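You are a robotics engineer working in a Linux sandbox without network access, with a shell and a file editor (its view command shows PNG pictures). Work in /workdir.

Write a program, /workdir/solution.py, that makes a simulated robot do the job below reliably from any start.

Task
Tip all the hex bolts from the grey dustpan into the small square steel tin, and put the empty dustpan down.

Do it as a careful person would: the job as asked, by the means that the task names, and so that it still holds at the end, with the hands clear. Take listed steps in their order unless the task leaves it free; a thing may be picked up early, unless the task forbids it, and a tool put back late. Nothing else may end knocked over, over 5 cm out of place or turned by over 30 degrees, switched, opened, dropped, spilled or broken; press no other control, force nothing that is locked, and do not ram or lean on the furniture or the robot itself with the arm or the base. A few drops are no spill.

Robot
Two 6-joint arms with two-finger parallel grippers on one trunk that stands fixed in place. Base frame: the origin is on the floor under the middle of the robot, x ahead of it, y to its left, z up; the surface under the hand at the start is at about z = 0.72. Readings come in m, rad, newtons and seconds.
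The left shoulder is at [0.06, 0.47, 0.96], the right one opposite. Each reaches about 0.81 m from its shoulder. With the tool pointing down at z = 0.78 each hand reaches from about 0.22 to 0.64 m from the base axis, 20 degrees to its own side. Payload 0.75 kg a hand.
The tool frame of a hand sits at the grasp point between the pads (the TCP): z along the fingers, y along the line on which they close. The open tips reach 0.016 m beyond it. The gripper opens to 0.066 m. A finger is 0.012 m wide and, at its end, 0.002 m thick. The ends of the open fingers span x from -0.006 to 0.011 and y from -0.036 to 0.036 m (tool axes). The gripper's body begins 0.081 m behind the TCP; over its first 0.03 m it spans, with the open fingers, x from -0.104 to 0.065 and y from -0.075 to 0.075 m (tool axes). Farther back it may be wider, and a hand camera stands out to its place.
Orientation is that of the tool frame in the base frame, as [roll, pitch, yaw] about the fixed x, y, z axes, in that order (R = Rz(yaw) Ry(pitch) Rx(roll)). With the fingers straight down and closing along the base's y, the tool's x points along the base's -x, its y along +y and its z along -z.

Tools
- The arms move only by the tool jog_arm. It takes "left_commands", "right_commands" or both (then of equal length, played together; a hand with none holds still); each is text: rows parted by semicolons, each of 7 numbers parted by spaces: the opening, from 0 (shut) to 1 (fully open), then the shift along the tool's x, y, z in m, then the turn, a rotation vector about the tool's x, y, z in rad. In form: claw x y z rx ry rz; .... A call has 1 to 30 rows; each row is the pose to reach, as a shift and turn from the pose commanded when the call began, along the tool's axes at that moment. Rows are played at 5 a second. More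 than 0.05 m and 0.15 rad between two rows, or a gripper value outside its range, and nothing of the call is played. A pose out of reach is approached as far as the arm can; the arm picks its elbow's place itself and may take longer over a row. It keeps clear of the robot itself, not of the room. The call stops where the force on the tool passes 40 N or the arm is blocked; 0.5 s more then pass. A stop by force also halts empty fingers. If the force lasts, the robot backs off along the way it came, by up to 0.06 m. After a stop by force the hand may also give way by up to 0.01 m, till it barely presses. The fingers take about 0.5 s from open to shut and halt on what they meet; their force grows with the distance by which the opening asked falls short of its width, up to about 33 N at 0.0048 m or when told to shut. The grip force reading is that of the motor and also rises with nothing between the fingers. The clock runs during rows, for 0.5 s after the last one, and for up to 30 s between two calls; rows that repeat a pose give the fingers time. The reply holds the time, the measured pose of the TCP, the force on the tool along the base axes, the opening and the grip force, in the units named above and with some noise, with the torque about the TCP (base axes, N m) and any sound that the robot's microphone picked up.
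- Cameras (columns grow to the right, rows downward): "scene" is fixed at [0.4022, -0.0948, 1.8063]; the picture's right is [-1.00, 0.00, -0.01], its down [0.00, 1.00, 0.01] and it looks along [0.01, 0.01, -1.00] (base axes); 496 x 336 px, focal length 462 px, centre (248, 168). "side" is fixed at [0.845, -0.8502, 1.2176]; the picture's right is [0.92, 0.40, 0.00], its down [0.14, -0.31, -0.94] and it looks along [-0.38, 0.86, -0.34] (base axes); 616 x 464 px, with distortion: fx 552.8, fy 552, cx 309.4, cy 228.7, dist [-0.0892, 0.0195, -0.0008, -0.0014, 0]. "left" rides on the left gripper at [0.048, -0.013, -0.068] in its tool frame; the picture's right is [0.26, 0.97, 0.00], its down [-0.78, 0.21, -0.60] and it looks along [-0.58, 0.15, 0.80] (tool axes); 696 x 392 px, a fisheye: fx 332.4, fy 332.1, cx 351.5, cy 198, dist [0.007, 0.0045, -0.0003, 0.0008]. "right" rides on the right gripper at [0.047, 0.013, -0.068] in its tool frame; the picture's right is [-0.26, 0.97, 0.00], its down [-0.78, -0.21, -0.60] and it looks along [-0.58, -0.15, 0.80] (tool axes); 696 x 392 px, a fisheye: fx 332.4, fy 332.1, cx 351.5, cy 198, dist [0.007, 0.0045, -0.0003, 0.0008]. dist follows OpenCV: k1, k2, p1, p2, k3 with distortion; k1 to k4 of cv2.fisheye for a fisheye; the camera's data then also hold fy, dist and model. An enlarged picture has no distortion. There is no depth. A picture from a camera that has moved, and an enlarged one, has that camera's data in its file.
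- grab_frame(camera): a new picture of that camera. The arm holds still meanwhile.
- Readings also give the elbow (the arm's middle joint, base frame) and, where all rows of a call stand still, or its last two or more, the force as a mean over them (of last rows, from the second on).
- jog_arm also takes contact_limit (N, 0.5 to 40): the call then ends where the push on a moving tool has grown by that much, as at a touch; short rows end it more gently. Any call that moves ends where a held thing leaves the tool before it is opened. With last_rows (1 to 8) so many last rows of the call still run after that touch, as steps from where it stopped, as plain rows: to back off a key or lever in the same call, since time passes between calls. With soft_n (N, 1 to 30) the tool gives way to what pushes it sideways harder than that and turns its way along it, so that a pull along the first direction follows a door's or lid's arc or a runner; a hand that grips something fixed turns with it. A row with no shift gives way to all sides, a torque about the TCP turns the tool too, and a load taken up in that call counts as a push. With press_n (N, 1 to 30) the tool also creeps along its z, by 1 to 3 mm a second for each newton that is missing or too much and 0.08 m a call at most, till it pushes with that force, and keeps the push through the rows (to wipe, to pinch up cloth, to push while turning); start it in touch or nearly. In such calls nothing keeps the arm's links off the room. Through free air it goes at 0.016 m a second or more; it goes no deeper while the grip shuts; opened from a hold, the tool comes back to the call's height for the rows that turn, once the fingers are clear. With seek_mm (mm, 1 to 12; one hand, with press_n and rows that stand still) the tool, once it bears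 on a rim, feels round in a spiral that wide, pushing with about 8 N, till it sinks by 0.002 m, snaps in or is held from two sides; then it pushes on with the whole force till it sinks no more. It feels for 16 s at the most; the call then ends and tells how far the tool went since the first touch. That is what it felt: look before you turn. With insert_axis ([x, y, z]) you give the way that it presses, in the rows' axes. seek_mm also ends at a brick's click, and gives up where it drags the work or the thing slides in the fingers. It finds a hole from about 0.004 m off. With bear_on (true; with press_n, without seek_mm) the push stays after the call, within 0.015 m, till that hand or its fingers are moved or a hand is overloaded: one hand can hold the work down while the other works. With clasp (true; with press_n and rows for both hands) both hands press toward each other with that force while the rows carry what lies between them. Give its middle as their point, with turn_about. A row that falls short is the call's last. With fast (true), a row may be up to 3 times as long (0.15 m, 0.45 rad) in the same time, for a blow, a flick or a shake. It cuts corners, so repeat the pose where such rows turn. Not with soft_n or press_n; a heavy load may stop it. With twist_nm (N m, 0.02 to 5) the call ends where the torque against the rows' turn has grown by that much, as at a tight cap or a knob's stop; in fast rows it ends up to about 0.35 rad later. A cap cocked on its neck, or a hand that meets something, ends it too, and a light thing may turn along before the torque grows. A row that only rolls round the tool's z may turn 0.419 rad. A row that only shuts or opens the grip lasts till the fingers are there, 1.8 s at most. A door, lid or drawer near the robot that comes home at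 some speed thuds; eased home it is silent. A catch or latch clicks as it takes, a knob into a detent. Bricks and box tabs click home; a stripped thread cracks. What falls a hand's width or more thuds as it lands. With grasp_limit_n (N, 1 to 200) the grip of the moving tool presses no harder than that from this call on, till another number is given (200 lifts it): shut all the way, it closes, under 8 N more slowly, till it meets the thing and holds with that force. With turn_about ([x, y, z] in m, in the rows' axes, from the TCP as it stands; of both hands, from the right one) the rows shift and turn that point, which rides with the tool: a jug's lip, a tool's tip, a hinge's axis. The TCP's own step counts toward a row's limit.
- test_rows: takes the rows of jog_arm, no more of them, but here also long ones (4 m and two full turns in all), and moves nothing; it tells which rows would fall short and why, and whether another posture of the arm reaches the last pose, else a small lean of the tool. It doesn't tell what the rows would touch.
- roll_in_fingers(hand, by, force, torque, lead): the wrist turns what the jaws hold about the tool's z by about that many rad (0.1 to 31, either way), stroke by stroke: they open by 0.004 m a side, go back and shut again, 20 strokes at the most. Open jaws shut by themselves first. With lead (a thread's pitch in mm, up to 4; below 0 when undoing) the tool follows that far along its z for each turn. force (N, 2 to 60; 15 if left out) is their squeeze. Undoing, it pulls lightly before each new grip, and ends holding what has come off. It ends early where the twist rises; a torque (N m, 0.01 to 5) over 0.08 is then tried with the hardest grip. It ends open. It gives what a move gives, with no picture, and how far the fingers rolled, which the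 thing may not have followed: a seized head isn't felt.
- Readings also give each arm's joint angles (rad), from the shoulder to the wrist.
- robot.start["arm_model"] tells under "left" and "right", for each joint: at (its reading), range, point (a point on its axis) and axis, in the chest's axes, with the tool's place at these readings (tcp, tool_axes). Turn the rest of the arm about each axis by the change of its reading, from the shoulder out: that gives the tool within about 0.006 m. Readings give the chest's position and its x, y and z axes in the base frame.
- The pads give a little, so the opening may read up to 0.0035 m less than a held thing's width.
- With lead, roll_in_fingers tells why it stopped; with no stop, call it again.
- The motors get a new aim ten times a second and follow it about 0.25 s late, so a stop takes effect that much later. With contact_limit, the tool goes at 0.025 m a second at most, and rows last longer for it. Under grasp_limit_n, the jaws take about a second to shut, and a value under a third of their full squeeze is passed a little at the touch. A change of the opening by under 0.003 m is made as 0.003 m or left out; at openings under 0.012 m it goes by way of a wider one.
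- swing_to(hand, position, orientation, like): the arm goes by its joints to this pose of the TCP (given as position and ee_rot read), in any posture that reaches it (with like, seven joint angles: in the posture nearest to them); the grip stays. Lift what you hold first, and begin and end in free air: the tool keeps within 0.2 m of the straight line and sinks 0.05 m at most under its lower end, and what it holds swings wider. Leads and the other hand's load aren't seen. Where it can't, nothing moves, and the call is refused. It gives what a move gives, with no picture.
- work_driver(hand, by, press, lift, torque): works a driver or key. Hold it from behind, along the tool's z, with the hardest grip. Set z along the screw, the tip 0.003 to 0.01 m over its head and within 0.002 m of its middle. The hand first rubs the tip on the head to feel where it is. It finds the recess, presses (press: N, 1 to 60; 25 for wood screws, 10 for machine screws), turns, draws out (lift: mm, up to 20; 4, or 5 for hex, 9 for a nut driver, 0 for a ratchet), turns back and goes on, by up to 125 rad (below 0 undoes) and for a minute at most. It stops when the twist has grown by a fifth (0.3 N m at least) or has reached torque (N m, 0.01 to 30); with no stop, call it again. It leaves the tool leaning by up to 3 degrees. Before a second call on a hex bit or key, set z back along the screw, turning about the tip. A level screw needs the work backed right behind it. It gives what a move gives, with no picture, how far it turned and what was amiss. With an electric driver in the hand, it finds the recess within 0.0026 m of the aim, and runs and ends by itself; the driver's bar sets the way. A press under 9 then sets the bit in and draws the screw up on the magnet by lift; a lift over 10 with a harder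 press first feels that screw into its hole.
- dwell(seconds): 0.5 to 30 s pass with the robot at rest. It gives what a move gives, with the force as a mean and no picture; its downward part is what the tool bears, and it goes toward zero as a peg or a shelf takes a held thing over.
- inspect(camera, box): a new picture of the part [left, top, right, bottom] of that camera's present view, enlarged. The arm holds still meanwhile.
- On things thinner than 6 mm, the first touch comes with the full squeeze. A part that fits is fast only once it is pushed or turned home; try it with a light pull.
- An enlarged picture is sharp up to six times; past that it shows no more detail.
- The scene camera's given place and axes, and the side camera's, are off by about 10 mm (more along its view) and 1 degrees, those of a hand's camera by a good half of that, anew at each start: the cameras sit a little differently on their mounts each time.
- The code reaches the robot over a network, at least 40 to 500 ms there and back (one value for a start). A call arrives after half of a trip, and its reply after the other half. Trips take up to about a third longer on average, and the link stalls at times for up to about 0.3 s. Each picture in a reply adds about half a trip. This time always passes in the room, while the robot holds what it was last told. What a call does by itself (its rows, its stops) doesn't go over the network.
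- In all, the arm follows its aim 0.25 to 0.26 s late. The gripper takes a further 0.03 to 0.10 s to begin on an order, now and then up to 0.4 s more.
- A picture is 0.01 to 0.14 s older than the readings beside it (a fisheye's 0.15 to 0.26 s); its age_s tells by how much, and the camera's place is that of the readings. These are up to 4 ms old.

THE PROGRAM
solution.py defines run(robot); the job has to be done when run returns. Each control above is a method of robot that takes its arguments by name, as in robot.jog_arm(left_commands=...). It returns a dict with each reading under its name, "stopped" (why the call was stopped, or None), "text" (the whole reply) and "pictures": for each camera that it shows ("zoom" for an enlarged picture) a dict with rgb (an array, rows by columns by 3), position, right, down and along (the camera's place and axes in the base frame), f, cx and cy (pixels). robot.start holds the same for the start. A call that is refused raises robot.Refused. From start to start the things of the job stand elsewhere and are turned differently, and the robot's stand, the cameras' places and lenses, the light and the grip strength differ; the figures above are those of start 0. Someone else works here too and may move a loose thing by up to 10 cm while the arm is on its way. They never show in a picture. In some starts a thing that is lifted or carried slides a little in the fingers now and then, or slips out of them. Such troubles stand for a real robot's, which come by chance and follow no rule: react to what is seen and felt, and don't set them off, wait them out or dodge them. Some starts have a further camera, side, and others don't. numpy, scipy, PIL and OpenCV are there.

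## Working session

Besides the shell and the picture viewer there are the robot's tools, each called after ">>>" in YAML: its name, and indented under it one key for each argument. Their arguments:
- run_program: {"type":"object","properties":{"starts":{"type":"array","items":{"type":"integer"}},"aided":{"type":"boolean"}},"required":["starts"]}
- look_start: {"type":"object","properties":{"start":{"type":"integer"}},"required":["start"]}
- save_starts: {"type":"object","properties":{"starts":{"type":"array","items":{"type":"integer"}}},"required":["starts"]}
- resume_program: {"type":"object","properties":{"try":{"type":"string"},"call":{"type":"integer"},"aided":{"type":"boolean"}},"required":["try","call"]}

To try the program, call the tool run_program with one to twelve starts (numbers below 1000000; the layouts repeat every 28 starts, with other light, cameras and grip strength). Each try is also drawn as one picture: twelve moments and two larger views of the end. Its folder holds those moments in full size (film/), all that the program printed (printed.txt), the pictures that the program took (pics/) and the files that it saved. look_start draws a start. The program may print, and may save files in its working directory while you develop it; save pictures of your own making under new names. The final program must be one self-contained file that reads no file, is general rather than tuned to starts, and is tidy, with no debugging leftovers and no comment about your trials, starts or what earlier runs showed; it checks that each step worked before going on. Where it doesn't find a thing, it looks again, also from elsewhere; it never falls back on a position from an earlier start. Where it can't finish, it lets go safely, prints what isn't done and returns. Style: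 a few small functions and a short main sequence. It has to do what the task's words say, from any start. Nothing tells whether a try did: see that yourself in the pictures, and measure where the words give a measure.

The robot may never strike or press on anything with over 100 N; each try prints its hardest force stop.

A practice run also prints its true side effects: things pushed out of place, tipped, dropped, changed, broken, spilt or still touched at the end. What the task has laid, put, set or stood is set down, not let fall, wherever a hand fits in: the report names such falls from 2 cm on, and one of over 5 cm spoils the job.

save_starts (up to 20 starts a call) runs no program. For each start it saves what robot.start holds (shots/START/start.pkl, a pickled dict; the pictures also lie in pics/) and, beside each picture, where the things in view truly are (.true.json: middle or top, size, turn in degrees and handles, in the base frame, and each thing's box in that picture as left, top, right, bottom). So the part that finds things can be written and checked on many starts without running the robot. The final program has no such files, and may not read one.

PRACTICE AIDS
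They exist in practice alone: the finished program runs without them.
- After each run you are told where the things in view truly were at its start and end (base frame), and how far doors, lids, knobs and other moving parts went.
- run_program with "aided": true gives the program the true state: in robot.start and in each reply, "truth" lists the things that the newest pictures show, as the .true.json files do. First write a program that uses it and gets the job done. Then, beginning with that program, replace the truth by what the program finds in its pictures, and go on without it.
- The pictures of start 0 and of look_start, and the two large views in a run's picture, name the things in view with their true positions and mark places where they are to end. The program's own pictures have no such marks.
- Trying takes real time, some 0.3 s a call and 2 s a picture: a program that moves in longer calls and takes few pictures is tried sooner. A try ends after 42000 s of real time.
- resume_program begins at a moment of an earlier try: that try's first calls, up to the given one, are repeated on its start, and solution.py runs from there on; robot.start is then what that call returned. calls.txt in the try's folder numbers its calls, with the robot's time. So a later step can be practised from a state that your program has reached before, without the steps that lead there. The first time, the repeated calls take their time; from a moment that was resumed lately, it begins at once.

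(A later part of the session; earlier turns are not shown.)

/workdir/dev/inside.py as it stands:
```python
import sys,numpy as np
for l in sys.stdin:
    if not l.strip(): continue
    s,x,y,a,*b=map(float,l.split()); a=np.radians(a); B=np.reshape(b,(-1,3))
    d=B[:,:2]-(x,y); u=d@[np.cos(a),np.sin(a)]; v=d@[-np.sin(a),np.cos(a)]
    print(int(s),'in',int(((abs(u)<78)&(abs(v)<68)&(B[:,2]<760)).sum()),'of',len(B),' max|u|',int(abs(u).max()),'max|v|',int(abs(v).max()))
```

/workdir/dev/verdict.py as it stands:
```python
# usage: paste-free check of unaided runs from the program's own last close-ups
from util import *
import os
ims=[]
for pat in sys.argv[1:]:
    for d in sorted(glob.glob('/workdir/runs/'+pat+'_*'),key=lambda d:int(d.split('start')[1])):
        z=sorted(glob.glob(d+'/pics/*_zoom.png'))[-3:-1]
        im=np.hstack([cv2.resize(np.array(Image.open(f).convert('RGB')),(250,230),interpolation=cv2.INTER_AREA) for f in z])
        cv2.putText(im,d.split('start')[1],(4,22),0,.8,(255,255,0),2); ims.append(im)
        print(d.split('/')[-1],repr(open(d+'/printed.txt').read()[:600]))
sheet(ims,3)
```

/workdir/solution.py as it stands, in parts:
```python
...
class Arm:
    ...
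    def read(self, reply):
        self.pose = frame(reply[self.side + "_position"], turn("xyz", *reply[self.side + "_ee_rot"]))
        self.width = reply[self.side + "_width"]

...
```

View /workdir/dev/m.png

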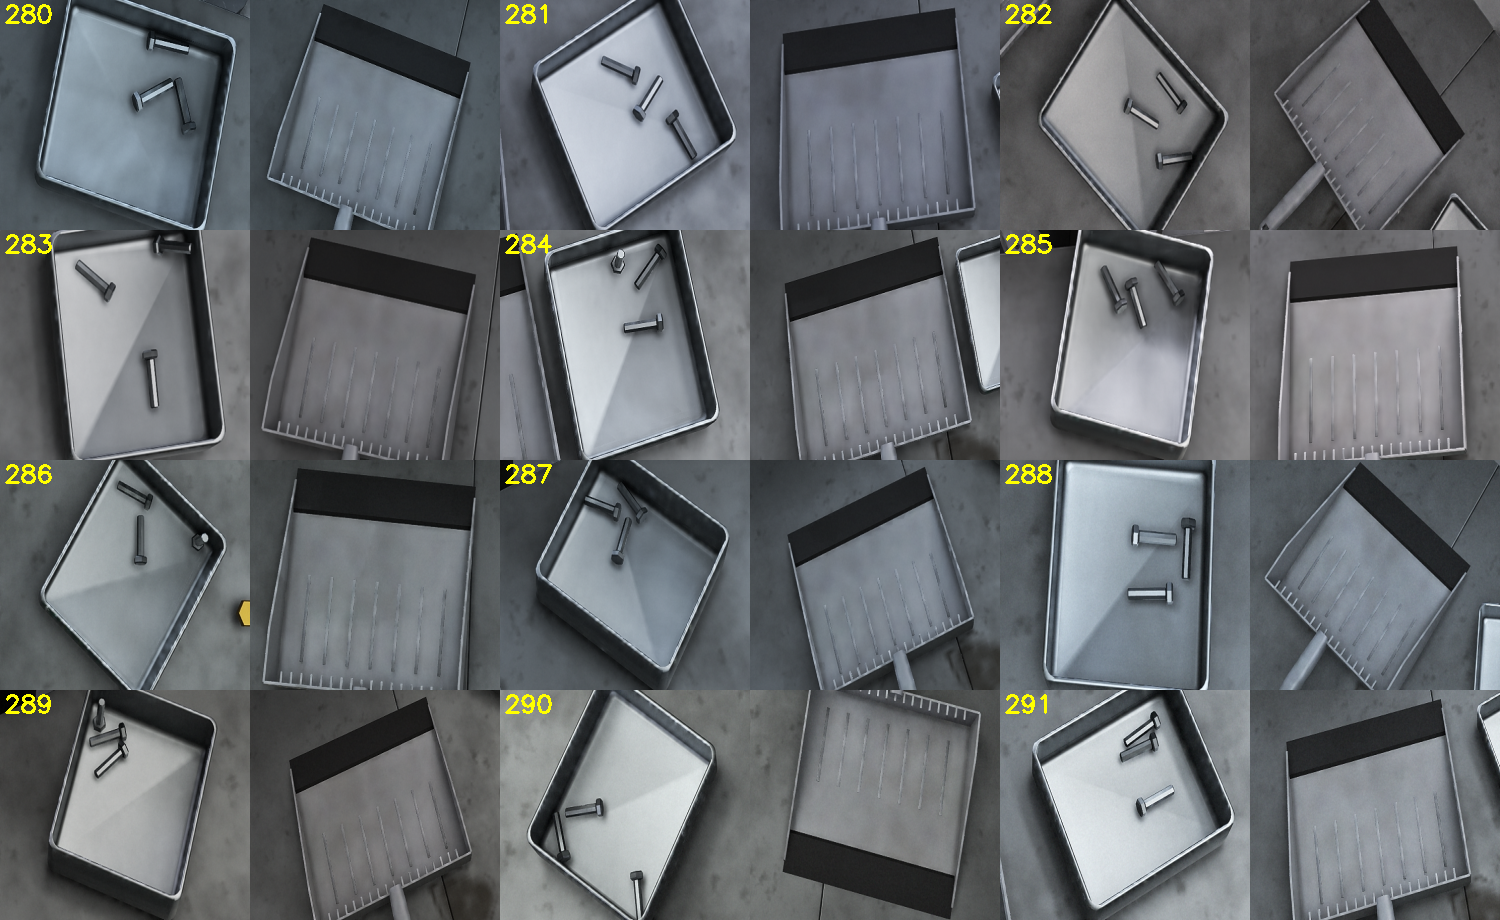

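>>> run_program:
  starts: [292,293,294,295,296,297,298,299,300,301,302,303]

```text
start 292: the program ran to its end; ended at 181 s after 88 calls; force stops 0; side effects: none; picture: runs/023_start292/film.png
truly, at the start (base frame, m): dustpan middle [0.598, -0.3, 0.752], turned 180.0 degrees; drip tray middle [0.395, 0.037, 0.745], turned 32.0 degrees; hex bolt middle [0.56, -0.33, 0.73], turned 180.0 degrees; hex bolt middle [0.56, -0.31, 0.73], turned 180.0 degrees; hex bolt middle [0.56, -0.29, 0.73], turned 180.0 degrees
truly, at the end (base frame, m): dustpan middle [0.591, -0.287, 0.752], turned -180.0 degrees; drip tray middle [0.395, 0.037, 0.745], turned 32.0 degrees; hex bolt middle [0.325, 0.037, 0.729], turned 99.0 degrees; hex bolt middle [0.351, 0.004, 0.728], turned -96.0 degrees; hex bolt middle [0.364, 0.049, 0.731], turned 130.0 degrees
Starting over: stopped in row 8 (right hand): the held thing left the tool; the commanded pose is now the measured one

start 293: the program ran to its end; ended at 222 s after 117 calls; force stops 0; side effects: none; picture: runs/023_start293/film.png
truly, at the start (base frame, m): dustpan middle [0.498, -0.25, 0.752], turned 180.0 degrees; drip tray middle [0.419, 0.024, 0.745], turned -70.0 degrees; hex bolt middle [0.46, -0.28, 0.73], turned 180.0 degrees; hex bolt middle [0.46, -0.26, 0.73], turned 180.0 degrees; hex bolt middle [0.46, -0.24, 0.73], turned 180.0 degrees; brass priming plug middle [0.53, 0.19, 0.73], turned 180.0 degrees
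truly, at the end (base frame, m): dustpan middle [0.488, -0.25, 0.752], turned -177.0 degrees; drip tray middle [0.419, 0.024, 0.745], turned -70.0 degrees; hex bolt middle [0.396, 0.067, 0.728], turned 99.0 degrees; hex bolt middle [0.398, -0.001, 0.73], turned 49.0 degrees; hex bolt middle [0.37, 0.049, 0.729], turned 107.0 degrees; pressure gauge middle [0.6, -0.512, 0.801], turned -90.0 degrees; pressure gauge middle [0.54, 0.439, 0.732], turned 180.0 degrees; far cover screw middle [0.6, 0.55, 0.779], slid to 0.0 (shut 0.0, open 0.007); brass priming plug middle [0.6, -0.59, 0.77], turned -90.0 degrees; brass manifold block middle [0.6, -0.55, 0.74], turned -90.0 degrees
truly, parts that move: far cover screw slides from 0 (shut) to 7 (open) mm: 0 at the start, 0 to 0 on the way, 0 at the end

start 294: the program ran to its end; ended at 119 s after 68 calls; force stops 0; side effects: none; picture: runs/023_start294/film.png
truly, at the start (base frame, m): dustpan middle [0.548, -0.3, 0.752], turned -180.0 degrees; drip tray middle [0.406, -0.064, 0.745], turned 29.0 degrees; hex bolt middle [0.51, -0.33, 0.73], turned 180.0 degrees; hex bolt middle [0.51, -0.31, 0.73], turned -180.0 degrees; hex bolt middle [0.51, -0.29, 0.73], turned -180.0 degrees; brass priming plug middle [0.58, 0.14, 0.73], turned -180.0 degrees
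truly, at the end (base frame, m): dustpan middle [0.549, -0.286, 0.752], turned -179.0 degrees; drip tray middle [0.406, -0.064, 0.745], turned 29.0 degrees; hex bolt middle [0.383, -0.079, 0.73], turned 90.0 degrees; hex bolt middle [0.398, -0.054, 0.73], turned 128.0 degrees; hex bolt middle [0.336, -0.052, 0.73], turned -35.0 degrees; pressure gauge middle [0.65, -0.562, 0.801], turned -90.0 degrees; far cover screw middle [0.65, 0.5, 0.779], slid to 0.0 (shut 0.0, open 0.007); pressure gauge middle [0.59, 0.389, 0.732], turned -180.0 degrees
truly, parts that move: far cover screw slides from 0 (shut) to 7 (open) mm: 0 at the start, 0 to 0 on the way, 0 at the end

start 295: the program ran to its end; ended at 121 s after 66 calls; force stops 0; side effects: none; picture: runs/023_start295/film.png
truly, at the start (base frame, m): dustpan middle [0.548, -0.25, 0.752], turned 180.0 degrees; drip tray middle [0.389, 0.02, 0.745], turned -112.0 degrees; hex bolt middle [0.51, -0.28, 0.73], turned 180.0 degrees; hex bolt middle [0.51, -0.26, 0.73], turned 180.0 degrees; hex bolt middle [0.51, -0.24, 0.73], turned 180.0 degrees
truly, at the end (base frame, m): dustpan middle [0.553, -0.246, 0.752], turned 179.0 degrees; drip tray middle [0.389, 0.02, 0.745], turned -112.0 degrees; hex bolt middle [0.335, 0.036, 0.728], turned 72.0 degrees; hex bolt middle [0.352, 0.061, 0.728], turned 89.0 degrees; hex bolt middle [0.351, 0.0, 0.729], turned 163.0 degrees; pressure gauge middle [0.65, -0.512, 0.801], turned -90.0 degrees; pressure gauge middle [0.59, 0.439, 0.732], turned 180.0 degrees; far cover screw middle [0.65, 0.55, 0.779], slid to 0.0 (shut 0.0, open 0.007)
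truly, parts that move: far cover screw slides from 0 (shut) to 7 (open) mm: 0 at the start, 0 to 0 on the way, 0 at the end

start 296: the program ran to its end; ended at 230 s after 123 calls; force stops 0; side effects: none; picture: runs/023_start296/film.png
truly, at the start (base frame, m): dustpan middle [0.598, -0.25, 0.752], turned 180.0 degrees; drip tray middle [0.577, -0.007, 0.745], turned 109.0 degrees; hex bolt middle [0.56, -0.28, 0.73], turned 180.0 degrees; hex bolt middle [0.56, -0.26, 0.73], turned 180.0 degrees; hex bolt middle [0.56, -0.24, 0.73], turned 180.0 degrees
truly, at the end (base frame, m): dustpan middle [0.598, -0.234, 0.752], turned 178.0 degrees; drip tray middle [0.577, -0.007, 0.745], turned 109.0 degrees; hex bolt middle [0.524, 0.009, 0.728], turned 114.0 degrees; hex bolt middle [0.567, -0.006, 0.729], turned -108.0 degrees; hex bolt middle [0.537, 0.03, 0.73], turned 153.0 degrees

start 297: the program ran to its end; ended at 243 s after 123 calls; force stops 0; side effects: none; picture: runs/023_start297/film.png
truly, at the start (base frame, m): dustpan middle [0.598, -0.25, 0.752], turned 180.0 degrees; drip tray middle [0.431, 0.066, 0.745], turned 24.0 degrees; hex bolt middle [0.56, -0.28, 0.73], turned 180.0 degrees; hex bolt middle [0.56, -0.26, 0.73], turned 180.0 degrees; hex bolt middle [0.56, -0.24, 0.73], turned 180.0 degrees; brass priming plug middle [0.63, 0.19, 0.73], turned 180.0 degrees
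truly, at the end (base frame, m): dustpan middle [0.602, -0.241, 0.752], turned 180.0 degrees; drip tray middle [0.431, 0.066, 0.745], turned 24.0 degrees; hex bolt middle [0.408, 0.075, 0.73], turned 2.0 degrees; hex bolt middle [0.435, 0.038, 0.728], turned 57.0 degrees; hex bolt middle [0.398, 0.103, 0.731], turned -139.0 degrees

start 298: the program ran to its end; ended at 131 s after 72 calls; force stops 0; side effects: none; picture: runs/023_start298/film.png
truly, at the start (base frame, m): dustpan middle [0.598, -0.25, 0.752], turned -180.0 degrees; drip tray middle [0.392, 0.129, 0.745], turned 61.0 degrees; hex bolt middle [0.56, -0.28, 0.73], turned 180.0 degrees; hex bolt middle [0.56, -0.26, 0.73], turned -180.0 degrees; hex bolt middle [0.56, -0.24, 0.73], turned -180.0 degrees; brass priming plug middle [0.63, 0.19, 0.73], turned -180.0 degrees; pressure gauge middle [0.7, -0.512, 0.801], turned -90.0 degrees
truly, at the end (base frame, m): dustpan middle [0.604, -0.243, 0.752], turned 179.0 degrees; drip tray middle [0.392, 0.129, 0.745], turned 61.0 degrees; hex bolt middle [0.365, 0.17, 0.729], turned 145.0 degrees; hex bolt middle [0.322, 0.104, 0.731], turned -123.0 degrees; hex bolt middle [0.339, 0.149, 0.73], turned 84.0 degrees

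start 299: the program ran to its end; ended at 139 s after 67 calls; force stops 0; side effects: none; picture: runs/023_start299/film.png
truly, at the start (base frame, m): dustpan middle [0.548, -0.25, 0.752], turned 180.0 degrees; drip tray middle [0.323, 0.079, 0.745], turned -167.0 degrees; hex bolt middle [0.51, -0.28, 0.73], turned 180.0 degrees; hex bolt middle [0.51, -0.26, 0.73], turned 180.0 degrees; hex bolt middle [0.51, -0.24, 0.73], turned 180.0 degrees; brass priming plug middle [0.58, 0.19, 0.73], turned 180.0 degrees
truly, at the end (base frame, m): dustpan middle [0.554, -0.249, 0.752], turned 180.0 degrees; drip tray middle [0.323, 0.079, 0.745], turned -167.0 degrees; hex bolt middle [0.293, 0.021, 0.73], turned 1.0 degrees; hex bolt middle [0.28, 0.053, 0.729], turned 29.0 degrees; hex bolt middle [0.277, 0.123, 0.73], turned -149.0 degrees; pressure gauge middle [0.65, -0.512, 0.801], turned -90.0 degrees; pressure gauge middle [0.59, 0.439, 0.732], turned 180.0 degrees

start 300: the program ran to its end; ended at 241 s after 124 calls; force stops 0; side effects: none; picture: runs/023_start300/film.png
truly, at the start (base frame, m): dustpan middle [0.498, -0.3, 0.752], turned 180.0 degrees; drip tray middle [0.317, 0.092, 0.745], turned -75.0 degrees; hex bolt middle [0.46, -0.33, 0.73], turned 180.0 degrees; hex bolt middle [0.46, -0.31, 0.73], turned 180.0 degrees; hex bolt middle [0.46, -0.29, 0.73], turned 180.0 degrees; brass priming plug middle [0.53, 0.14, 0.73], turned 180.0 degrees; brass manifold block middle [0.6, 0.25, 0.74], turned -90.0 degrees
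truly, at the end (base frame, m): dustpan middle [0.508, -0.33, 0.752], turned 178.0 degrees; drip tray middle [0.317, 0.092, 0.745], turned -75.0 degrees; hex bolt middle [0.298, 0.112, 0.729], turned 130.0 degrees; hex bolt middle [0.271, 0.081, 0.73], turned 158.0 degrees; hex bolt middle [0.264, 0.056, 0.73], turned -82.0 degrees; pressure gauge middle [0.6, -0.562, 0.801], turned -90.0 degrees; far cover screw middle [0.6, 0.5, 0.779], slid to 0.0 (shut 0.0, open 0.007); pressure gauge middle [0.54, 0.389, 0.732], turned 180.0 degrees; near cover screw middle [0.6, 0.62, 0.779], slid to 0.0 (shut 0.0, open 0.007); terminal box middle [0.6, 0.56, 0.745], turned -90.0 degrees; brass priming plug middle [0.6, -0.64, 0.77], turned -90.0 degrees; brass manifold block middle [0.6, -0.6, 0.74], turned -90.0 degrees
truly, parts that move: far cover screw slides from 0 (shut) to 7 (open) mm: 0 at the start, 0 to 0 on the way, 0 at the end; near cover screw slides from 0 (shut) to 7 (open) mm: 0 at the start, 0 to 0 on the way, 0 at the end

start 301: the program ran to its end; ended at 299 s after 150 calls; force stops 0; side effects: none; picture: runs/023_start301/film.png
truly, at the start (base frame, m): dustpan middle [0.548, -0.2, 0.752], turned 180.0 degrees; drip tray middle [0.357, 0.154, 0.745], turned 53.0 degrees; hex bolt middle [0.51, -0.23, 0.73], turned 180.0 degrees; hex bolt middle [0.51, -0.21, 0.73], turned 180.0 degrees; hex bolt middle [0.51, -0.19, 0.73], turned 180.0 degrees; brass priming plug middle [0.58, 0.24, 0.73], turned 180.0 degrees
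truly, at the end (base frame, m): dustpan middle [0.54, -0.241, 0.752], turned 176.0 degrees; drip tray middle [0.357, 0.154, 0.745], turned 53.0 degrees; hex bolt middle [0.283, 0.143, 0.73], turned -115.0 degrees; hex bolt middle [0.339, 0.202, 0.737], turned 47.0 degrees; hex bolt middle [0.332, 0.186, 0.729], turned -4.0 degrees; pressure gauge middle [0.65, -0.462, 0.801], turned -90.0 degrees; pressure gauge middle [0.59, 0.489, 0.732], turned 180.0 degrees; brass priming plug middle [0.65, -0.54, 0.77], turned -90.0 degrees
Starting over: stopped in row 6 (right hand): the held thing left the tool; the commanded pose is now the measured one

start 302: the program ran to its end; ended at 134 s after 70 calls; force stops 0; side effects: none; picture: runs/023_start302/film.png
truly, at the start (base frame, m): dustpan middle [0.498, -0.25, 0.752], turned 180.0 degrees; drip tray middle [0.298, 0.105, 0.745], turned 68.0 degrees; hex bolt middle [0.46, -0.28, 0.73], turned 180.0 degrees; hex bolt middle [0.46, -0.26, 0.73], turned 180.0 degrees; hex bolt middle [0.46, -0.24, 0.73], turned 180.0 degrees; brass priming plug middle [0.53, 0.19, 0.73], turned 180.0 degrees; brass manifold block middle [0.6, 0.3, 0.74], turned -90.0 degrees
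truly, at the end (base frame, m): dustpan middle [0.514, -0.248, 0.752], turned 178.0 degrees; drip tray middle [0.298, 0.105, 0.745], turned 68.0 degrees; hex bolt middle [0.263, 0.087, 0.731], turned 176.0 degrees; hex bolt middle [0.244, 0.065, 0.728], turned 165.0 degrees; hex bolt middle [0.255, 0.122, 0.728], turned 37.0 degrees; pressure gauge middle [0.6, -0.512, 0.801], turned -90.0 degrees; pressure gauge middle [0.54, 0.439, 0.732], turned 180.0 degrees; far cover screw middle [0.6, 0.55, 0.779], slid to 0.0 (shut 0.0, open 0.007); brass priming plug middle [0.6, -0.59, 0.77], turned -90.0 degrees; brass manifold block middle [0.6, -0.55, 0.74], turned -90.0 degrees
truly, parts that move: far cover screw slides from 0 (shut) to 7 (open) mm: 0 at the start, 0 to 0 on the way, 0 at the end

start 303: the program ran to its end; ended at 121 s after 68 calls; force stops 0; side effects: none; picture: runs/023_start303/film.png
truly, at the start (base frame, m): dustpan middle [0.598, -0.25, 0.752], turned 180.0 degrees; drip tray middle [0.458, -0.009, 0.745], turned 158.0 degrees; hex bolt middle [0.56, -0.28, 0.73], turned 180.0 degrees; hex bolt middle [0.56, -0.26, 0.73], turned 180.0 degrees; hex bolt middle [0.56, -0.24, 0.73], turned 180.0 degrees; pressure gauge middle [0.7, -0.512, 0.801], turned -90.0 degrees
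truly, at the end (base frame, m): dustpan middle [0.608, -0.254, 0.752], turned 179.0 degrees; drip tray middle [0.458, -0.009, 0.745], turned 158.0 degrees; hex bolt middle [0.388, -0.031, 0.728], turned -83.0 degrees; hex bolt middle [0.419, 0.03, 0.729], turned -83.0 degrees; hex bolt middle [0.399, 0.002, 0.728], turned 108.0 degrees
```

```bash
cd /workdir/dev; python3 inside.py <<'EOF'
292 395 37 32 325 37 729 351 4 728 364 49 731
293 419 24 -70 396 67 728 398 -1 730 370 49 729
294 406 -64 29 383 -79 730 398 -54 730 336 -52 730
295 389 20 -112 335 36 728 352 61 728 351 0 729
296 577 -7 109 524 9 728 567 -6 729 537 30 730
297 431 66 24 408 75 730 435 38 728 398 103 731
298 392 129 61 365 170 729 322 104 731 339 149 730
299 323 79 -167 293 21 730 280 53 729 277 123 730
300 317 92 -75 298 112 729 271 81 730 264 56 730
301 357 154 53 283 143 730 339 202 737 332 186 729
302 298 105 68 263 87 731 244 65 728 255 122 728
303 458 -9 158 388 -31 728 419 30 729 399 2 728
EOF
OMP_NUM_THREADS=1 python3 verdict.py 023
```

```text
292 in 3 of 3  max|u| 59 max|v| 37
293 in 3 of 3  max|u| 48 max|v| 37
294 in 3 of 3  max|u| 55 max|v| 44
295 in 3 of 3  max|u| 32 max|v| 56
296 in 3 of 3  max|u| 48 max|v| 44
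297 in 3 of 3  max|u| 17 max|v| 47
298 in 3 of 3  max|u| 55 max|v| 56
299 in 3 of 3  max|u| 47 max|v| 53
300 in 3 of 3  max|u| 24 max|v| 60
301 in 3 of 3  max|u| 53 max|v| 52
302 in 3 of 3  max|u| 57 max|v| 46
303 in 3 of 3  max|u| 58 max|v| 46
023_start292 'Starting over: stopped in row 8 (right hand): the held thing left the tool; the commanded pose is now the measured one\n'
023_start293 ''
023_start294 ''
023_start295 ''
023_start296 ''
023_start297 ''
023_start298 ''
023_start299 ''
023_start300 ''
023_start301 'Starting over: stopped in row 6 (right hand): the held thing left the tool; the commanded pose is now the measured one\n'
023_start302 ''
023_start303 ''
```

View /workdir/dev/m.png

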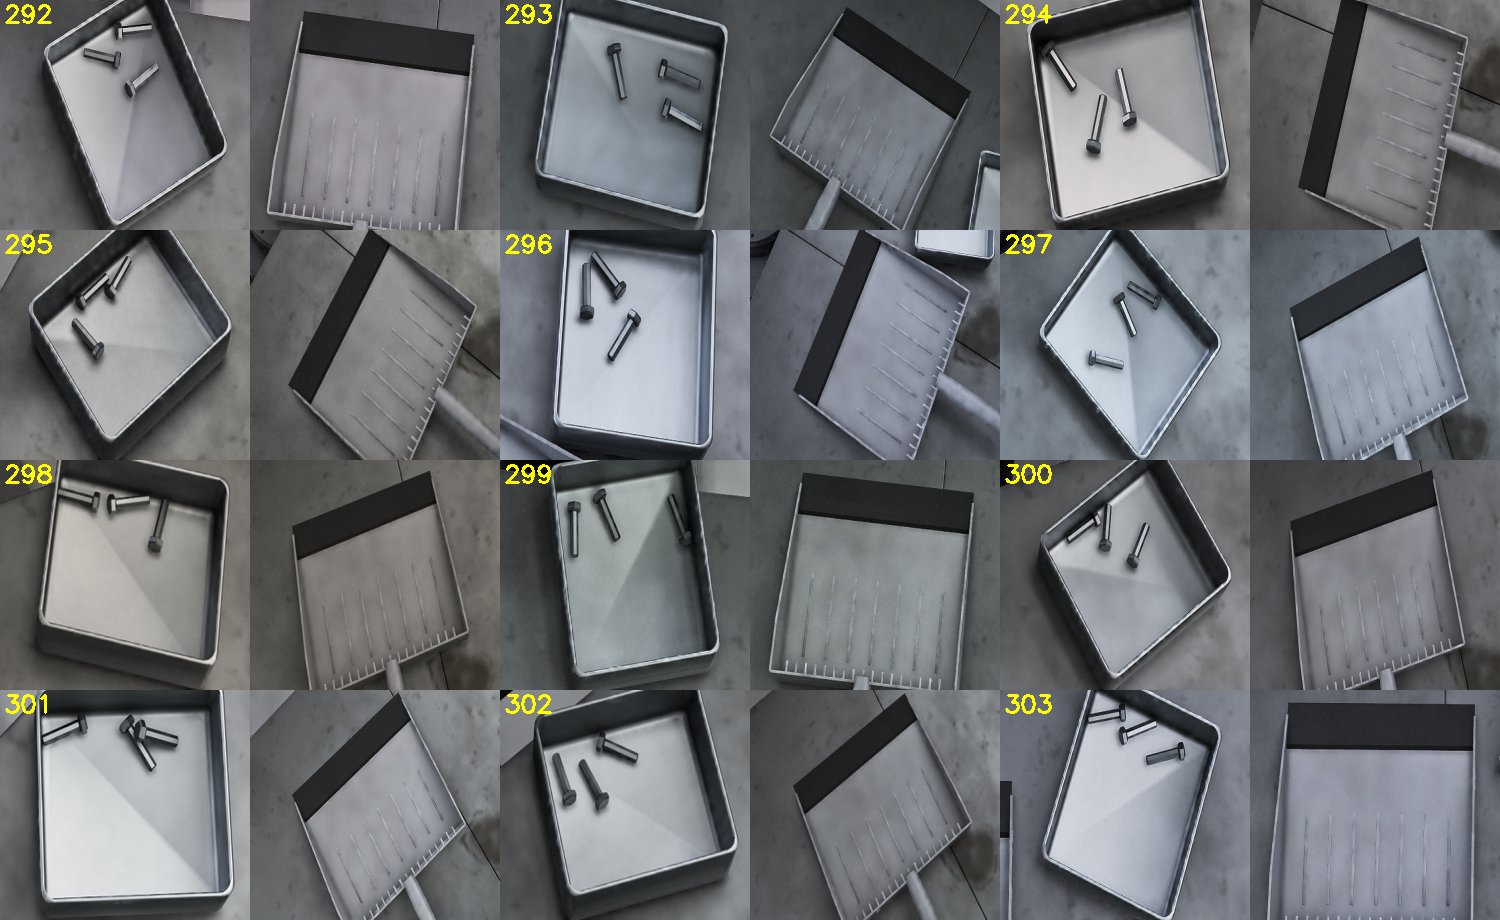

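View /workdir/runs/023_start301/film.png

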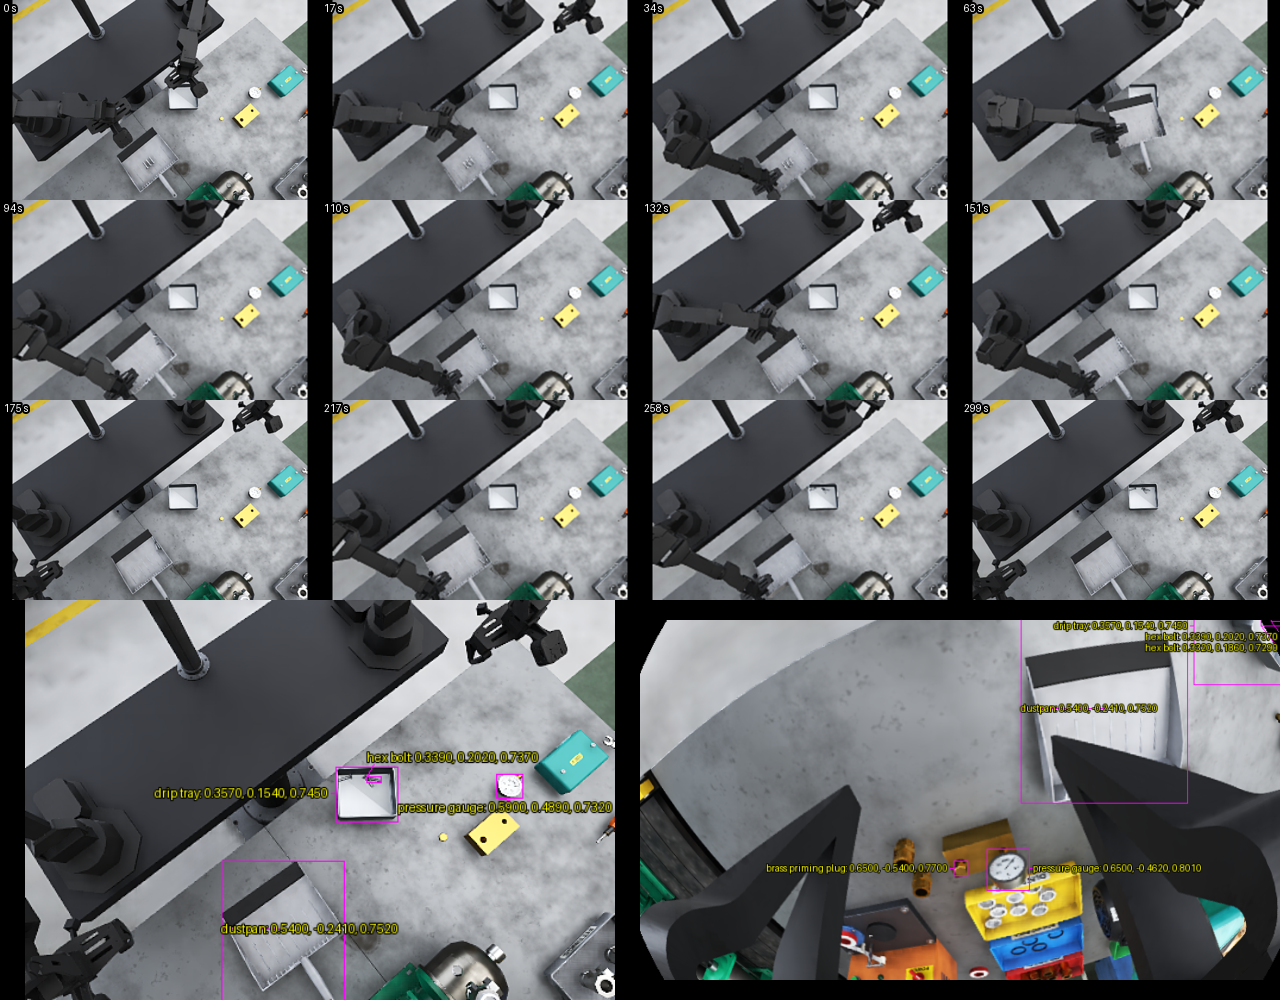

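>>> run_program:
  starts: [304,305,306,307]

```text
start 304: the program ran to its end; ended at 199 s after 107 calls; force stops 0; side effects: none; picture: runs/024_start304/film.png
truly, at the start (base frame, m): dustpan middle [0.598, -0.3, 0.752], turned 180.0 degrees; drip tray middle [0.408, -0.061, 0.745], turned 177.0 degrees; hex bolt middle [0.56, -0.33, 0.73], turned 180.0 degrees; hex bolt middle [0.56, -0.31, 0.73], turned 180.0 degrees; hex bolt middle [0.56, -0.29, 0.73], turned 180.0 degrees
truly, at the end (base frame, m): dustpan middle [0.583, -0.303, 0.752], turned -178.0 degrees; drip tray middle [0.408, -0.061, 0.745], turned 177.0 degrees; hex bolt middle [0.349, -0.03, 0.731], turned 54.0 degrees; hex bolt middle [0.385, -0.023, 0.73], turned 125.0 degrees; hex bolt middle [0.354, -0.073, 0.729], turned 5.0 degrees
Starting over: stopped in row 6 (right hand): the held thing left the tool; the commanded pose is now the measured one
Starting over: stopped in row 8 (right hand): the held thing left the tool; the commanded pose is now the measured one

start 305: the program ran to its end; ended at 115 s after 65 calls; force stops 0; side effects: none; picture: runs/024_start305/film.png
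truly, at the start (base frame, m): dustpan middle [0.498, -0.3, 0.752], turned 180.0 degrees; drip tray middle [0.385, -0.034, 0.745], turned 158.0 degrees; hex bolt middle [0.46, -0.33, 0.73], turned 180.0 degrees; hex bolt middle [0.46, -0.31, 0.73], turned 180.0 degrees; hex bolt middle [0.46, -0.29, 0.73], turned 180.0 degrees; brass priming plug middle [0.53, 0.14, 0.73], turned 180.0 degrees
truly, at the end (base frame, m): dustpan middle [0.503, -0.297, 0.752], turned 180.0 degrees; drip tray middle [0.385, -0.034, 0.745], turned 158.0 degrees; hex bolt middle [0.362, -0.059, 0.729], turned 56.0 degrees; hex bolt middle [0.345, -0.018, 0.731], turned -8.0 degrees; hex bolt middle [0.353, 0.017, 0.729], turned -171.0 degrees; pressure gauge middle [0.6, -0.562, 0.801], turned -90.0 degrees; far cover screw middle [0.6, 0.5, 0.779], slid to 0.0 (shut 0.0, open 0.007); pressure gauge middle [0.54, 0.389, 0.732], turned 180.0 degrees; terminal box middle [0.6, 0.56, 0.745], turned -90.0 degrees; brass priming plug middle [0.6, -0.64, 0.77], turned -90.0 degrees
truly, parts that move: far cover screw slides from 0 (shut) to 7 (open) mm: 0 at the start, 0 to 0 on the way, 0 at the end

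start 306: the program ran to its end; ended at 123 s after 71 calls; force stops 0; side effects: none; picture: runs/024_start306/film.png
truly, at the start (base frame, m): dustpan middle [0.548, -0.25, 0.752], turned 180.0 degrees; drip tray middle [0.459, 0.12, 0.745], turned -86.0 degrees; hex bolt middle [0.51, -0.28, 0.73], turned 180.0 degrees; hex bolt middle [0.51, -0.26, 0.73], turned 180.0 degrees; hex bolt middle [0.51, -0.24, 0.73], turned 180.0 degrees; brass priming plug middle [0.58, 0.19, 0.73], turned 180.0 degrees
truly, at the end (base frame, m): dustpan middle [0.547, -0.242, 0.752], turned 180.0 degrees; drip tray middle [0.459, 0.12, 0.745], turned -86.0 degrees; hex bolt middle [0.436, 0.102, 0.729], turned -22.0 degrees; hex bolt middle [0.406, 0.139, 0.731], turned 111.0 degrees; hex bolt middle [0.395, 0.183, 0.744], turned -177.0 degrees; pressure gauge middle [0.65, -0.512, 0.801], turned -90.0 degrees; pressure gauge middle [0.59, 0.439, 0.732], turned 180.0 degrees; far cover screw middle [0.65, 0.55, 0.779], slid to 0.0 (shut 0.0, open 0.007)
truly, parts that move: far cover screw slides from 0 (shut) to 7 (open) mm: 0 at the start, 0 to 0 on the way, 0 at the end

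start 307: the program ran to its end; ended at 258 s after 146 calls; force stops 0; side effects: none; picture: runs/024_start307/film.png
truly, at the start (base frame, m): dustpan middle [0.548, -0.25, 0.752], turned 180.0 degrees; drip tray middle [0.514, 0.028, 0.745], turned -135.0 degrees; hex bolt middle [0.51, -0.28, 0.73], turned 180.0 degrees; hex bolt middle [0.51, -0.26, 0.73], turned 180.0 degrees; hex bolt middle [0.51, -0.24, 0.73], turned 180.0 degrees; brass priming plug middle [0.58, 0.19, 0.73], turned 180.0 degrees
truly, at the end (base frame, m): dustpan middle [0.547, -0.25, 0.752], turned 178.0 degrees; drip tray middle [0.514, 0.028, 0.745], turned -135.0 degrees; hex bolt middle [0.462, 0.045, 0.73], turned -164.0 degrees; hex bolt middle [0.523, 0.012, 0.728], turned -109.0 degrees; hex bolt middle [0.516, 0.03, 0.738], turned -18.0 degrees; pressure gauge middle [0.65, -0.512, 0.801], turned -90.0 degrees; pressure gauge middle [0.59, 0.439, 0.732], turned 180.0 degrees; far cover screw middle [0.65, 0.55, 0.779], slid to 0.0 (shut 0.0, open 0.007)
truly, parts that move: far cover screw slides from 0 (shut) to 7 (open) mm: 0 at the start, 0 to 0 on the way, 0 at the end
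Starting over: stopped in row 8 (right hand): the held thing left the tool; the commanded pose is now the measured one
```

```bash
cd /workdir/dev; cat second.py; echo; head -c 3500 ../runs/023_start293/calls.txt
```

```text
from util import *
ims=[]
for r in sys.argv[1:]:
    d=glob.glob('/workdir/runs/'+r)[0]; Z=sorted(glob.glob(d+'/pics/*_zoom.png')); print(r,len(Z))
    for f in Z[4:7]:
        im=cv2.resize(np.array(Image.open(f).convert('RGB')),(330,280),interpolation=cv2.INTER_AREA); cv2.putText(im,d.split('start')[1],(4,22),0,.8,(255,255,0),2); ims.append(im)
sheet(ims,3)

1 1.5 s jog_arm
2 5.8 s jog_arm
3 8.4 s jog_arm
4 8.6 s grab_frame
5 10.3 s inspect
6 10.7 s grab_frame
7 12.9 s inspect
8 16.2 s jog_arm
9 16.4 s grab_frame
10 17.5 s inspect
11 21.5 s jog_arm
12 21.8 s grab_frame
13 25.9 s jog_arm
14 26.1 s grab_frame
15 27.4 s grab_frame
16 30.2 s jog_arm
17 32.1 s jog_arm
18 34.2 s jog_arm
19 37.4 s jog_arm
20 40.1 s jog_arm
21 40.3 s grab_frame
22 42.1 s inspect
23 45.1 s jog_arm
24 48.1 s jog_arm
25 49.2 s jog_arm
26 49.5 s grab_frame
27 51.9 s jog_arm
28 56.6 s jog_arm
29 56.9 s grab_frame
30 60.2 s jog_arm
31 61.2 s jog_arm
32 61.4 s grab_frame
33 64.3 s jog_arm
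34 65.2 s jog_arm
35 65.5 s grab_frame
36 73.5 s jog_arm
37 73.7 s grab_frame
38 78.2 s jog_arm
39 80.5 s jog_arm
40 86.5 s jog_arm
41 87.6 s jog_arm
42 89.9 s jog_arm
43 90.9 s jog_arm
44 91.8 s jog_arm
45 92.8 s jog_arm
46 93.7 s jog_arm
47 94.7 s jog_arm
48 95.6 s jog_arm
49 96.5 s jog_arm
50 97.5 s jog_arm
51 98.4 s jog_arm
52 100.1 s jog_arm
53 101.7 s jog_arm
54 103.8 s jog_arm
55 107.7 s jog_arm
56 111.1 s jog_arm
57 111.3 s grab_frame
58 112.8 s inspect
59 113.2 s grab_frame
60 115.0 s inspect
61 118.1 s jog_arm
62 118.3 s grab_frame
63 119.3 s inspect
64 123.4 s jog_arm
65 123.7 s grab_frame
66 127.6 s jog_arm
67 127.8 s grab_frame
68 128.9 s grab_frame
69 131.8 s jog_arm
70 133.5 s jog_arm
71 135.3 s jog_arm
72 136.4 s jog_arm
73 139.8 s jog_arm
74 142.5 s jog_arm
75 142.7 s grab_frame
76 144.3 s inspect
77 147.4 s jog_arm
78 150.5 s jog_arm
79 150.8 s grab_frame
80 153.1 s jog_arm
81 158.3 s jog_arm
82 158.5 s grab_frame
83 161.6 s jog_arm
84 162.5 s jog_arm
85 162.8 s grab_frame
86 165.7 s jog_arm
87 165.9 s grab_frame
88 171.2 s jog_arm
89 171.4 s grab_frame
90 176.0 s jog_arm
91 178.3 s jog_arm
92 184.5 s jog_arm
93 185.7 s jog_arm
94 187.8 s jog_arm
95 188.7 s jog_arm
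96 189.7 s jog_arm
97 190.6 s jog_arm
98 191.5 s jog_arm
99 192.5 s jog_arm
100 193.4 s jog_arm
101 194.3 s jog_arm
102 195.2 s jog_arm
103 197.0 s jog_arm
104 198.5 s jog_arm
105 200.7 s jog_arm
106 204.6 s jog_arm
107 207.9 s jog_arm
108 208.2 s grab_frame
109 209.8 s inspect
110 210.1 s grab_frame
111 212.2 s inspect
112 215.3 s jog_arm
113 215.5 s grab_frame
114 216.6 s inspect
115 218.3 s jog_arm
116 219.2 s jog_arm
117 222.1 s jog_arm
```

```bash
cd /workdir; md5sum solution.py; cd dev; python3 inside.py <<'EOF'
304 408 -61 177 349 -30 731 385 -23 730 354 -73 729
305 385 -34 158 362 -59 729 345 -18 731 353 17 729
306 459 120 -86 436 102 729 406 139 731 395 183 744
307 514 28 -135 462 45 730 523 12 728 516 30 738
EOF
OMP_NUM_THREADS=1 python3 verdict.py 024
python3 - <<'EOF'
import glob,re
slips=tries=multi=0
for d in sorted(glob.glob('/workdir/runs/02[234]_start*'),key=lambda d:int(d.split('start')[1])):
    calls=[l.split() for l in open(d+'/calls.txt')]
    s=''.join({'jog_arm':'j','grab_frame':'g','inspect':'i'}[c[3]] for c in calls)
    # after the gather check: run-up look, three looks while tipping, one look at the steepest tilt
    pours=len(re.findall(r'gij+gj+gj+gj+gj+g(?!i)',s))
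    n=open(d+'/printed.txt').read().count('left the tool')
    slips+=n; tries+=n>0; multi+=pours>1
    print(d.split('start')[1],'pours',pours,'slips',n,s)
print('slips',slips,'in',tries,'tries; more than one pour in',multi)
EOF
```

```text
9ccdd547198952bfd6054cf3ac36a61f  solution.py
304 in 3 of 3  max|u| 60 max|v| 36
305 in 3 of 3  max|u| 48 max|v| 35
306 in 3 of 3  max|u| 67 max|v| 59
307 in 3 of 3  max|u| 24 max|v| 48
024_start304 'Starting over: stopped in row 6 (right hand): the held thing left the tool; the commanded pose is now the measured one\nStarting over: stopped in row 8 (right hand): the held thing left the tool; the commanded pose is now the measured one\n'
024_start305 ''
024_start306 ''
024_start307 'Starting over: stopped in row 8 (right hand): the held thing left the tool; the commanded pose is now the measured one\n'
280 pours 1 slips 1 jjjgigijgijgjggjjjjjjgijjjjgigijgijgjggjjjjjjgijjjjgjjgjjgjgjgjjjjjjjjjjjjjjjjjjjjgigijgijjj
281 pours 1 slips 0 jjjgigijgijgjggjjjjjgijjgjjgjjgjjgjgjjjjjjjjjjjjjjjjjjjgigijgijjj
282 pours 2 slips 0 jjjgigijgijgjggjjjjjjgijjgjjjgjgjjgjgjjjjjjjjjjjjjjjjjjjjgigijgijgjggjjjjjjjgijjgjjgjjgjjgjgjjjjjjjjjjjjjjjjjjjgigijgijjj
283 pours 2 slips 2 jjjgigijgijgjggjjjjjjgijjjjgigijgijgjggjjjjjjgijjgjjjgjgjjgjgjjjjjjjjjjjjjjjjjjjjgigijgijgjggjjjjjjjjjgigijgijgjggjjjjjjgijjgjjjgjjgjjgjgjjjjjjjjjjjjjjjjjjjgigijgijjj
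284 pours 1 slips 0 jjjgigijgijgjggjjjjjgijjgjjjgjjgjjgjgjjjjjjjjjjjjjjjjjjjgigijgijjj
285 pours 1 slips 0 jjjgigijgijgjggjjjjjjgijjgjjgjgjgjgjjjjjjjjjjjjjjjjjjjgigijgijjj
286 pours 1 slips 2 jjjgigijgijgjggjjjjjjgijjjjgigijgijgjggjjjjjjjgigijgijgjjggjjjjjjgijjgjjgjjgjjjgjgjjjjjjjjjjjjjjjjjjjjjjgigijgijjj
287 pours 1 slips 1 jjjgigijgijgjggjjjjjjjjgigijgijgjggjjjjjjjgijjgjjgjjgjjgjgjjjjjjjjjjjjjjjjjjjjgigijgijjj
288 pours 2 slips 0 jjjgigijgijgjggjjjjjjgijjjgjjgjjgjgjgjjjjjjjjjjjjjjjjjjjgigijgijgjggjjjjjjgijjjgjjgjjgjgjgjjjjjjjjjjjjjjjjjjjgigijgijjj
289 pours 1 slips 0 jjjgigijgijgjggjjjjjgijjjgjjgjjgjgjgjjjjjjjjjjjjjjjjjjjgigijgijjj
290 pours 2 slips 2 jjjgigijgijgjggjjjjjjjjjgigijgijgjggjjjjjjjgijjjgjjgjjgjgjgjjjjjjjjjjjjjjjjjjjjjgigijgijgjggjjjjjjjjjjgigijgijgjggjjjjjjjgijjjgjjgjgjgjgjjjjjjjjjjjjjjjjjjjjjgigijgijjj
291 pours 1 slips 1 jjjgigijgijgjggjjjjjjjjjgigijgijgjggjjjjjjgijjjgjjgjjgjgjgjjjjjjjjjjjjjjjjjjjgigijgijjj
292 pours 1 slips 1 jjjgigijgijgjggjjjjjjjjjgigijgijgjggjjjjjjgijjjgjjjgjgjgjgjjjjjjjjjjjjjjjjjjjjgigijgijjj
293 pours 2 slips 0 jjjgigijgijgjggjjjjjgijjjgjjgjjgjjgjgjjjjjjjjjjjjjjjjjjjgigijgijgjggjjjjjjgijjgjjgjjgjgjgjjjjjjjjjjjjjjjjjjgigijgijjj
294 pours 1 slips 0 jjjgigijgijgjggjjjjjjgijjjgjjjgjjgjgjgjjjjjjjjjjjjjjjjjjjjgigijgijjj
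295 pours 1 slips 0 jjjgigijgijgjggjjjjjjgijjjgjjgjgjgjgjjjjjjjjjjjjjjjjjjjjgigijgijjj
296 pours 2 slips 0 jjjgigijgijgjggjjjjjjgijjjjgjjjgjgjgjgjjjjjjjjjjjjjjjjjjjjgigijgijgjggjjjjjjgijjjjgjjjgjgjjgjgjjjjjjjjjjjjjjjjjjjgigijgijjj
297 pours 2 slips 0 jjjgigijgijgjggjjjjjjgijjjjgjjgjjgjgjgjjjjjjjjjjjjjjjjjjgigijgijgjggjjjjjjjjgijjjjgjjgjjjgjgjgjjjjjjjjjjjjjjjjjjjgigijgijjj
298 pours 1 slips 0 jjjgigijgijgjggjjjjjjgijjjjgjjgjjgjjgjgjjjjjjjjjjjjjjjjjjjjjjjgigijgijjj
299 pours 1 slips 0 jjjgigijgijgjggjjjjjjgijjjgjjgjjgjgjgjjjjjjjjjjjjjjjjjjjjgigijgijjj
300 pours 2 slips 0 jjjgigijgijgjggjjjjjjgijjgjjgjjgjgjgjjjjjjjjjjjjjjjjjjjjjjgigijgijgjggjjjjjjjgijjgjjgjjgjgjgjjjjjjjjjjjjjjjjjjjjjjgigijgijjj
301 pours 2 slips 1 jjjgigijgijgjggjjjjjjgijjjjgjjjgjgjgjgjjjjjjjjjjjjjjjjjjjjjgigijgijgjggjjjjjjjgijjjjgigijgijgjggjjjjjjgijjjgjjgjjgjgjgjjjjjjjjjjjjjjjjjjjjjjgigijgijjj
302 pours 1 slips 0 jjjgigijgijgjggjjjjjgijjgjjgjjjgjgjjgjjjjjjjjjjjjjjjjjjjjjjjgigijgijjj
303 pours 1 slips 0 jjjgigijgijgjggjjjjjjgijjjjgjjgjgjgjgjjjjjjjjjjjjjjjjjjjjjgigijgijjj
304 pours 1 slips 2 jjjgigijgijgjggjjjjjjjjjgigijgijgjggjjjjjjjjjgigijgijgjggjjjjjjgijjjjgjjgjgjgjgjjjjjjjjjjjjjjjjjjgigijgijjj
305 pours 1 slips 0 jjjgigijgijgjggjjjjjjgijjgjjgjjgjgjgjjjjjjjjjjjjjjjjjjjgigijgijjj
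306 pours 1 slips 0 jjjgigijgijgjggjjjjjjgijjjjgjjgjjgjjgjgjjjjjjjjjjjjjjjjjjjjjjgigijgijjj
307 pours 2 slips 1 jjjgigijgijgjggjjjjjjjjjgigijgijgjggjjjjjjgijjjjgjjgjjgjgjgjjjjjjjjjjjjjjjjjjjjjgigijgijgjggjjjjjjgijjjgjjgjjgjjgjgjjjjjjjjjjjjjjjjjjjjjgigijgijjj
slips 14 in 10 tries; more than one pour in 10
```

View /workdir/dev/m.png

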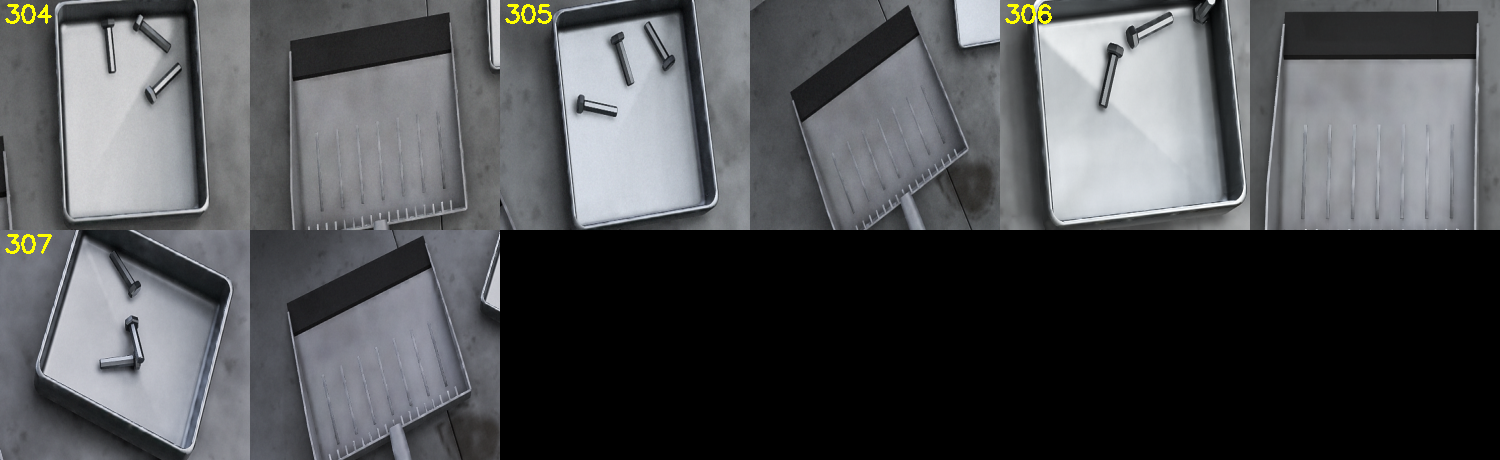

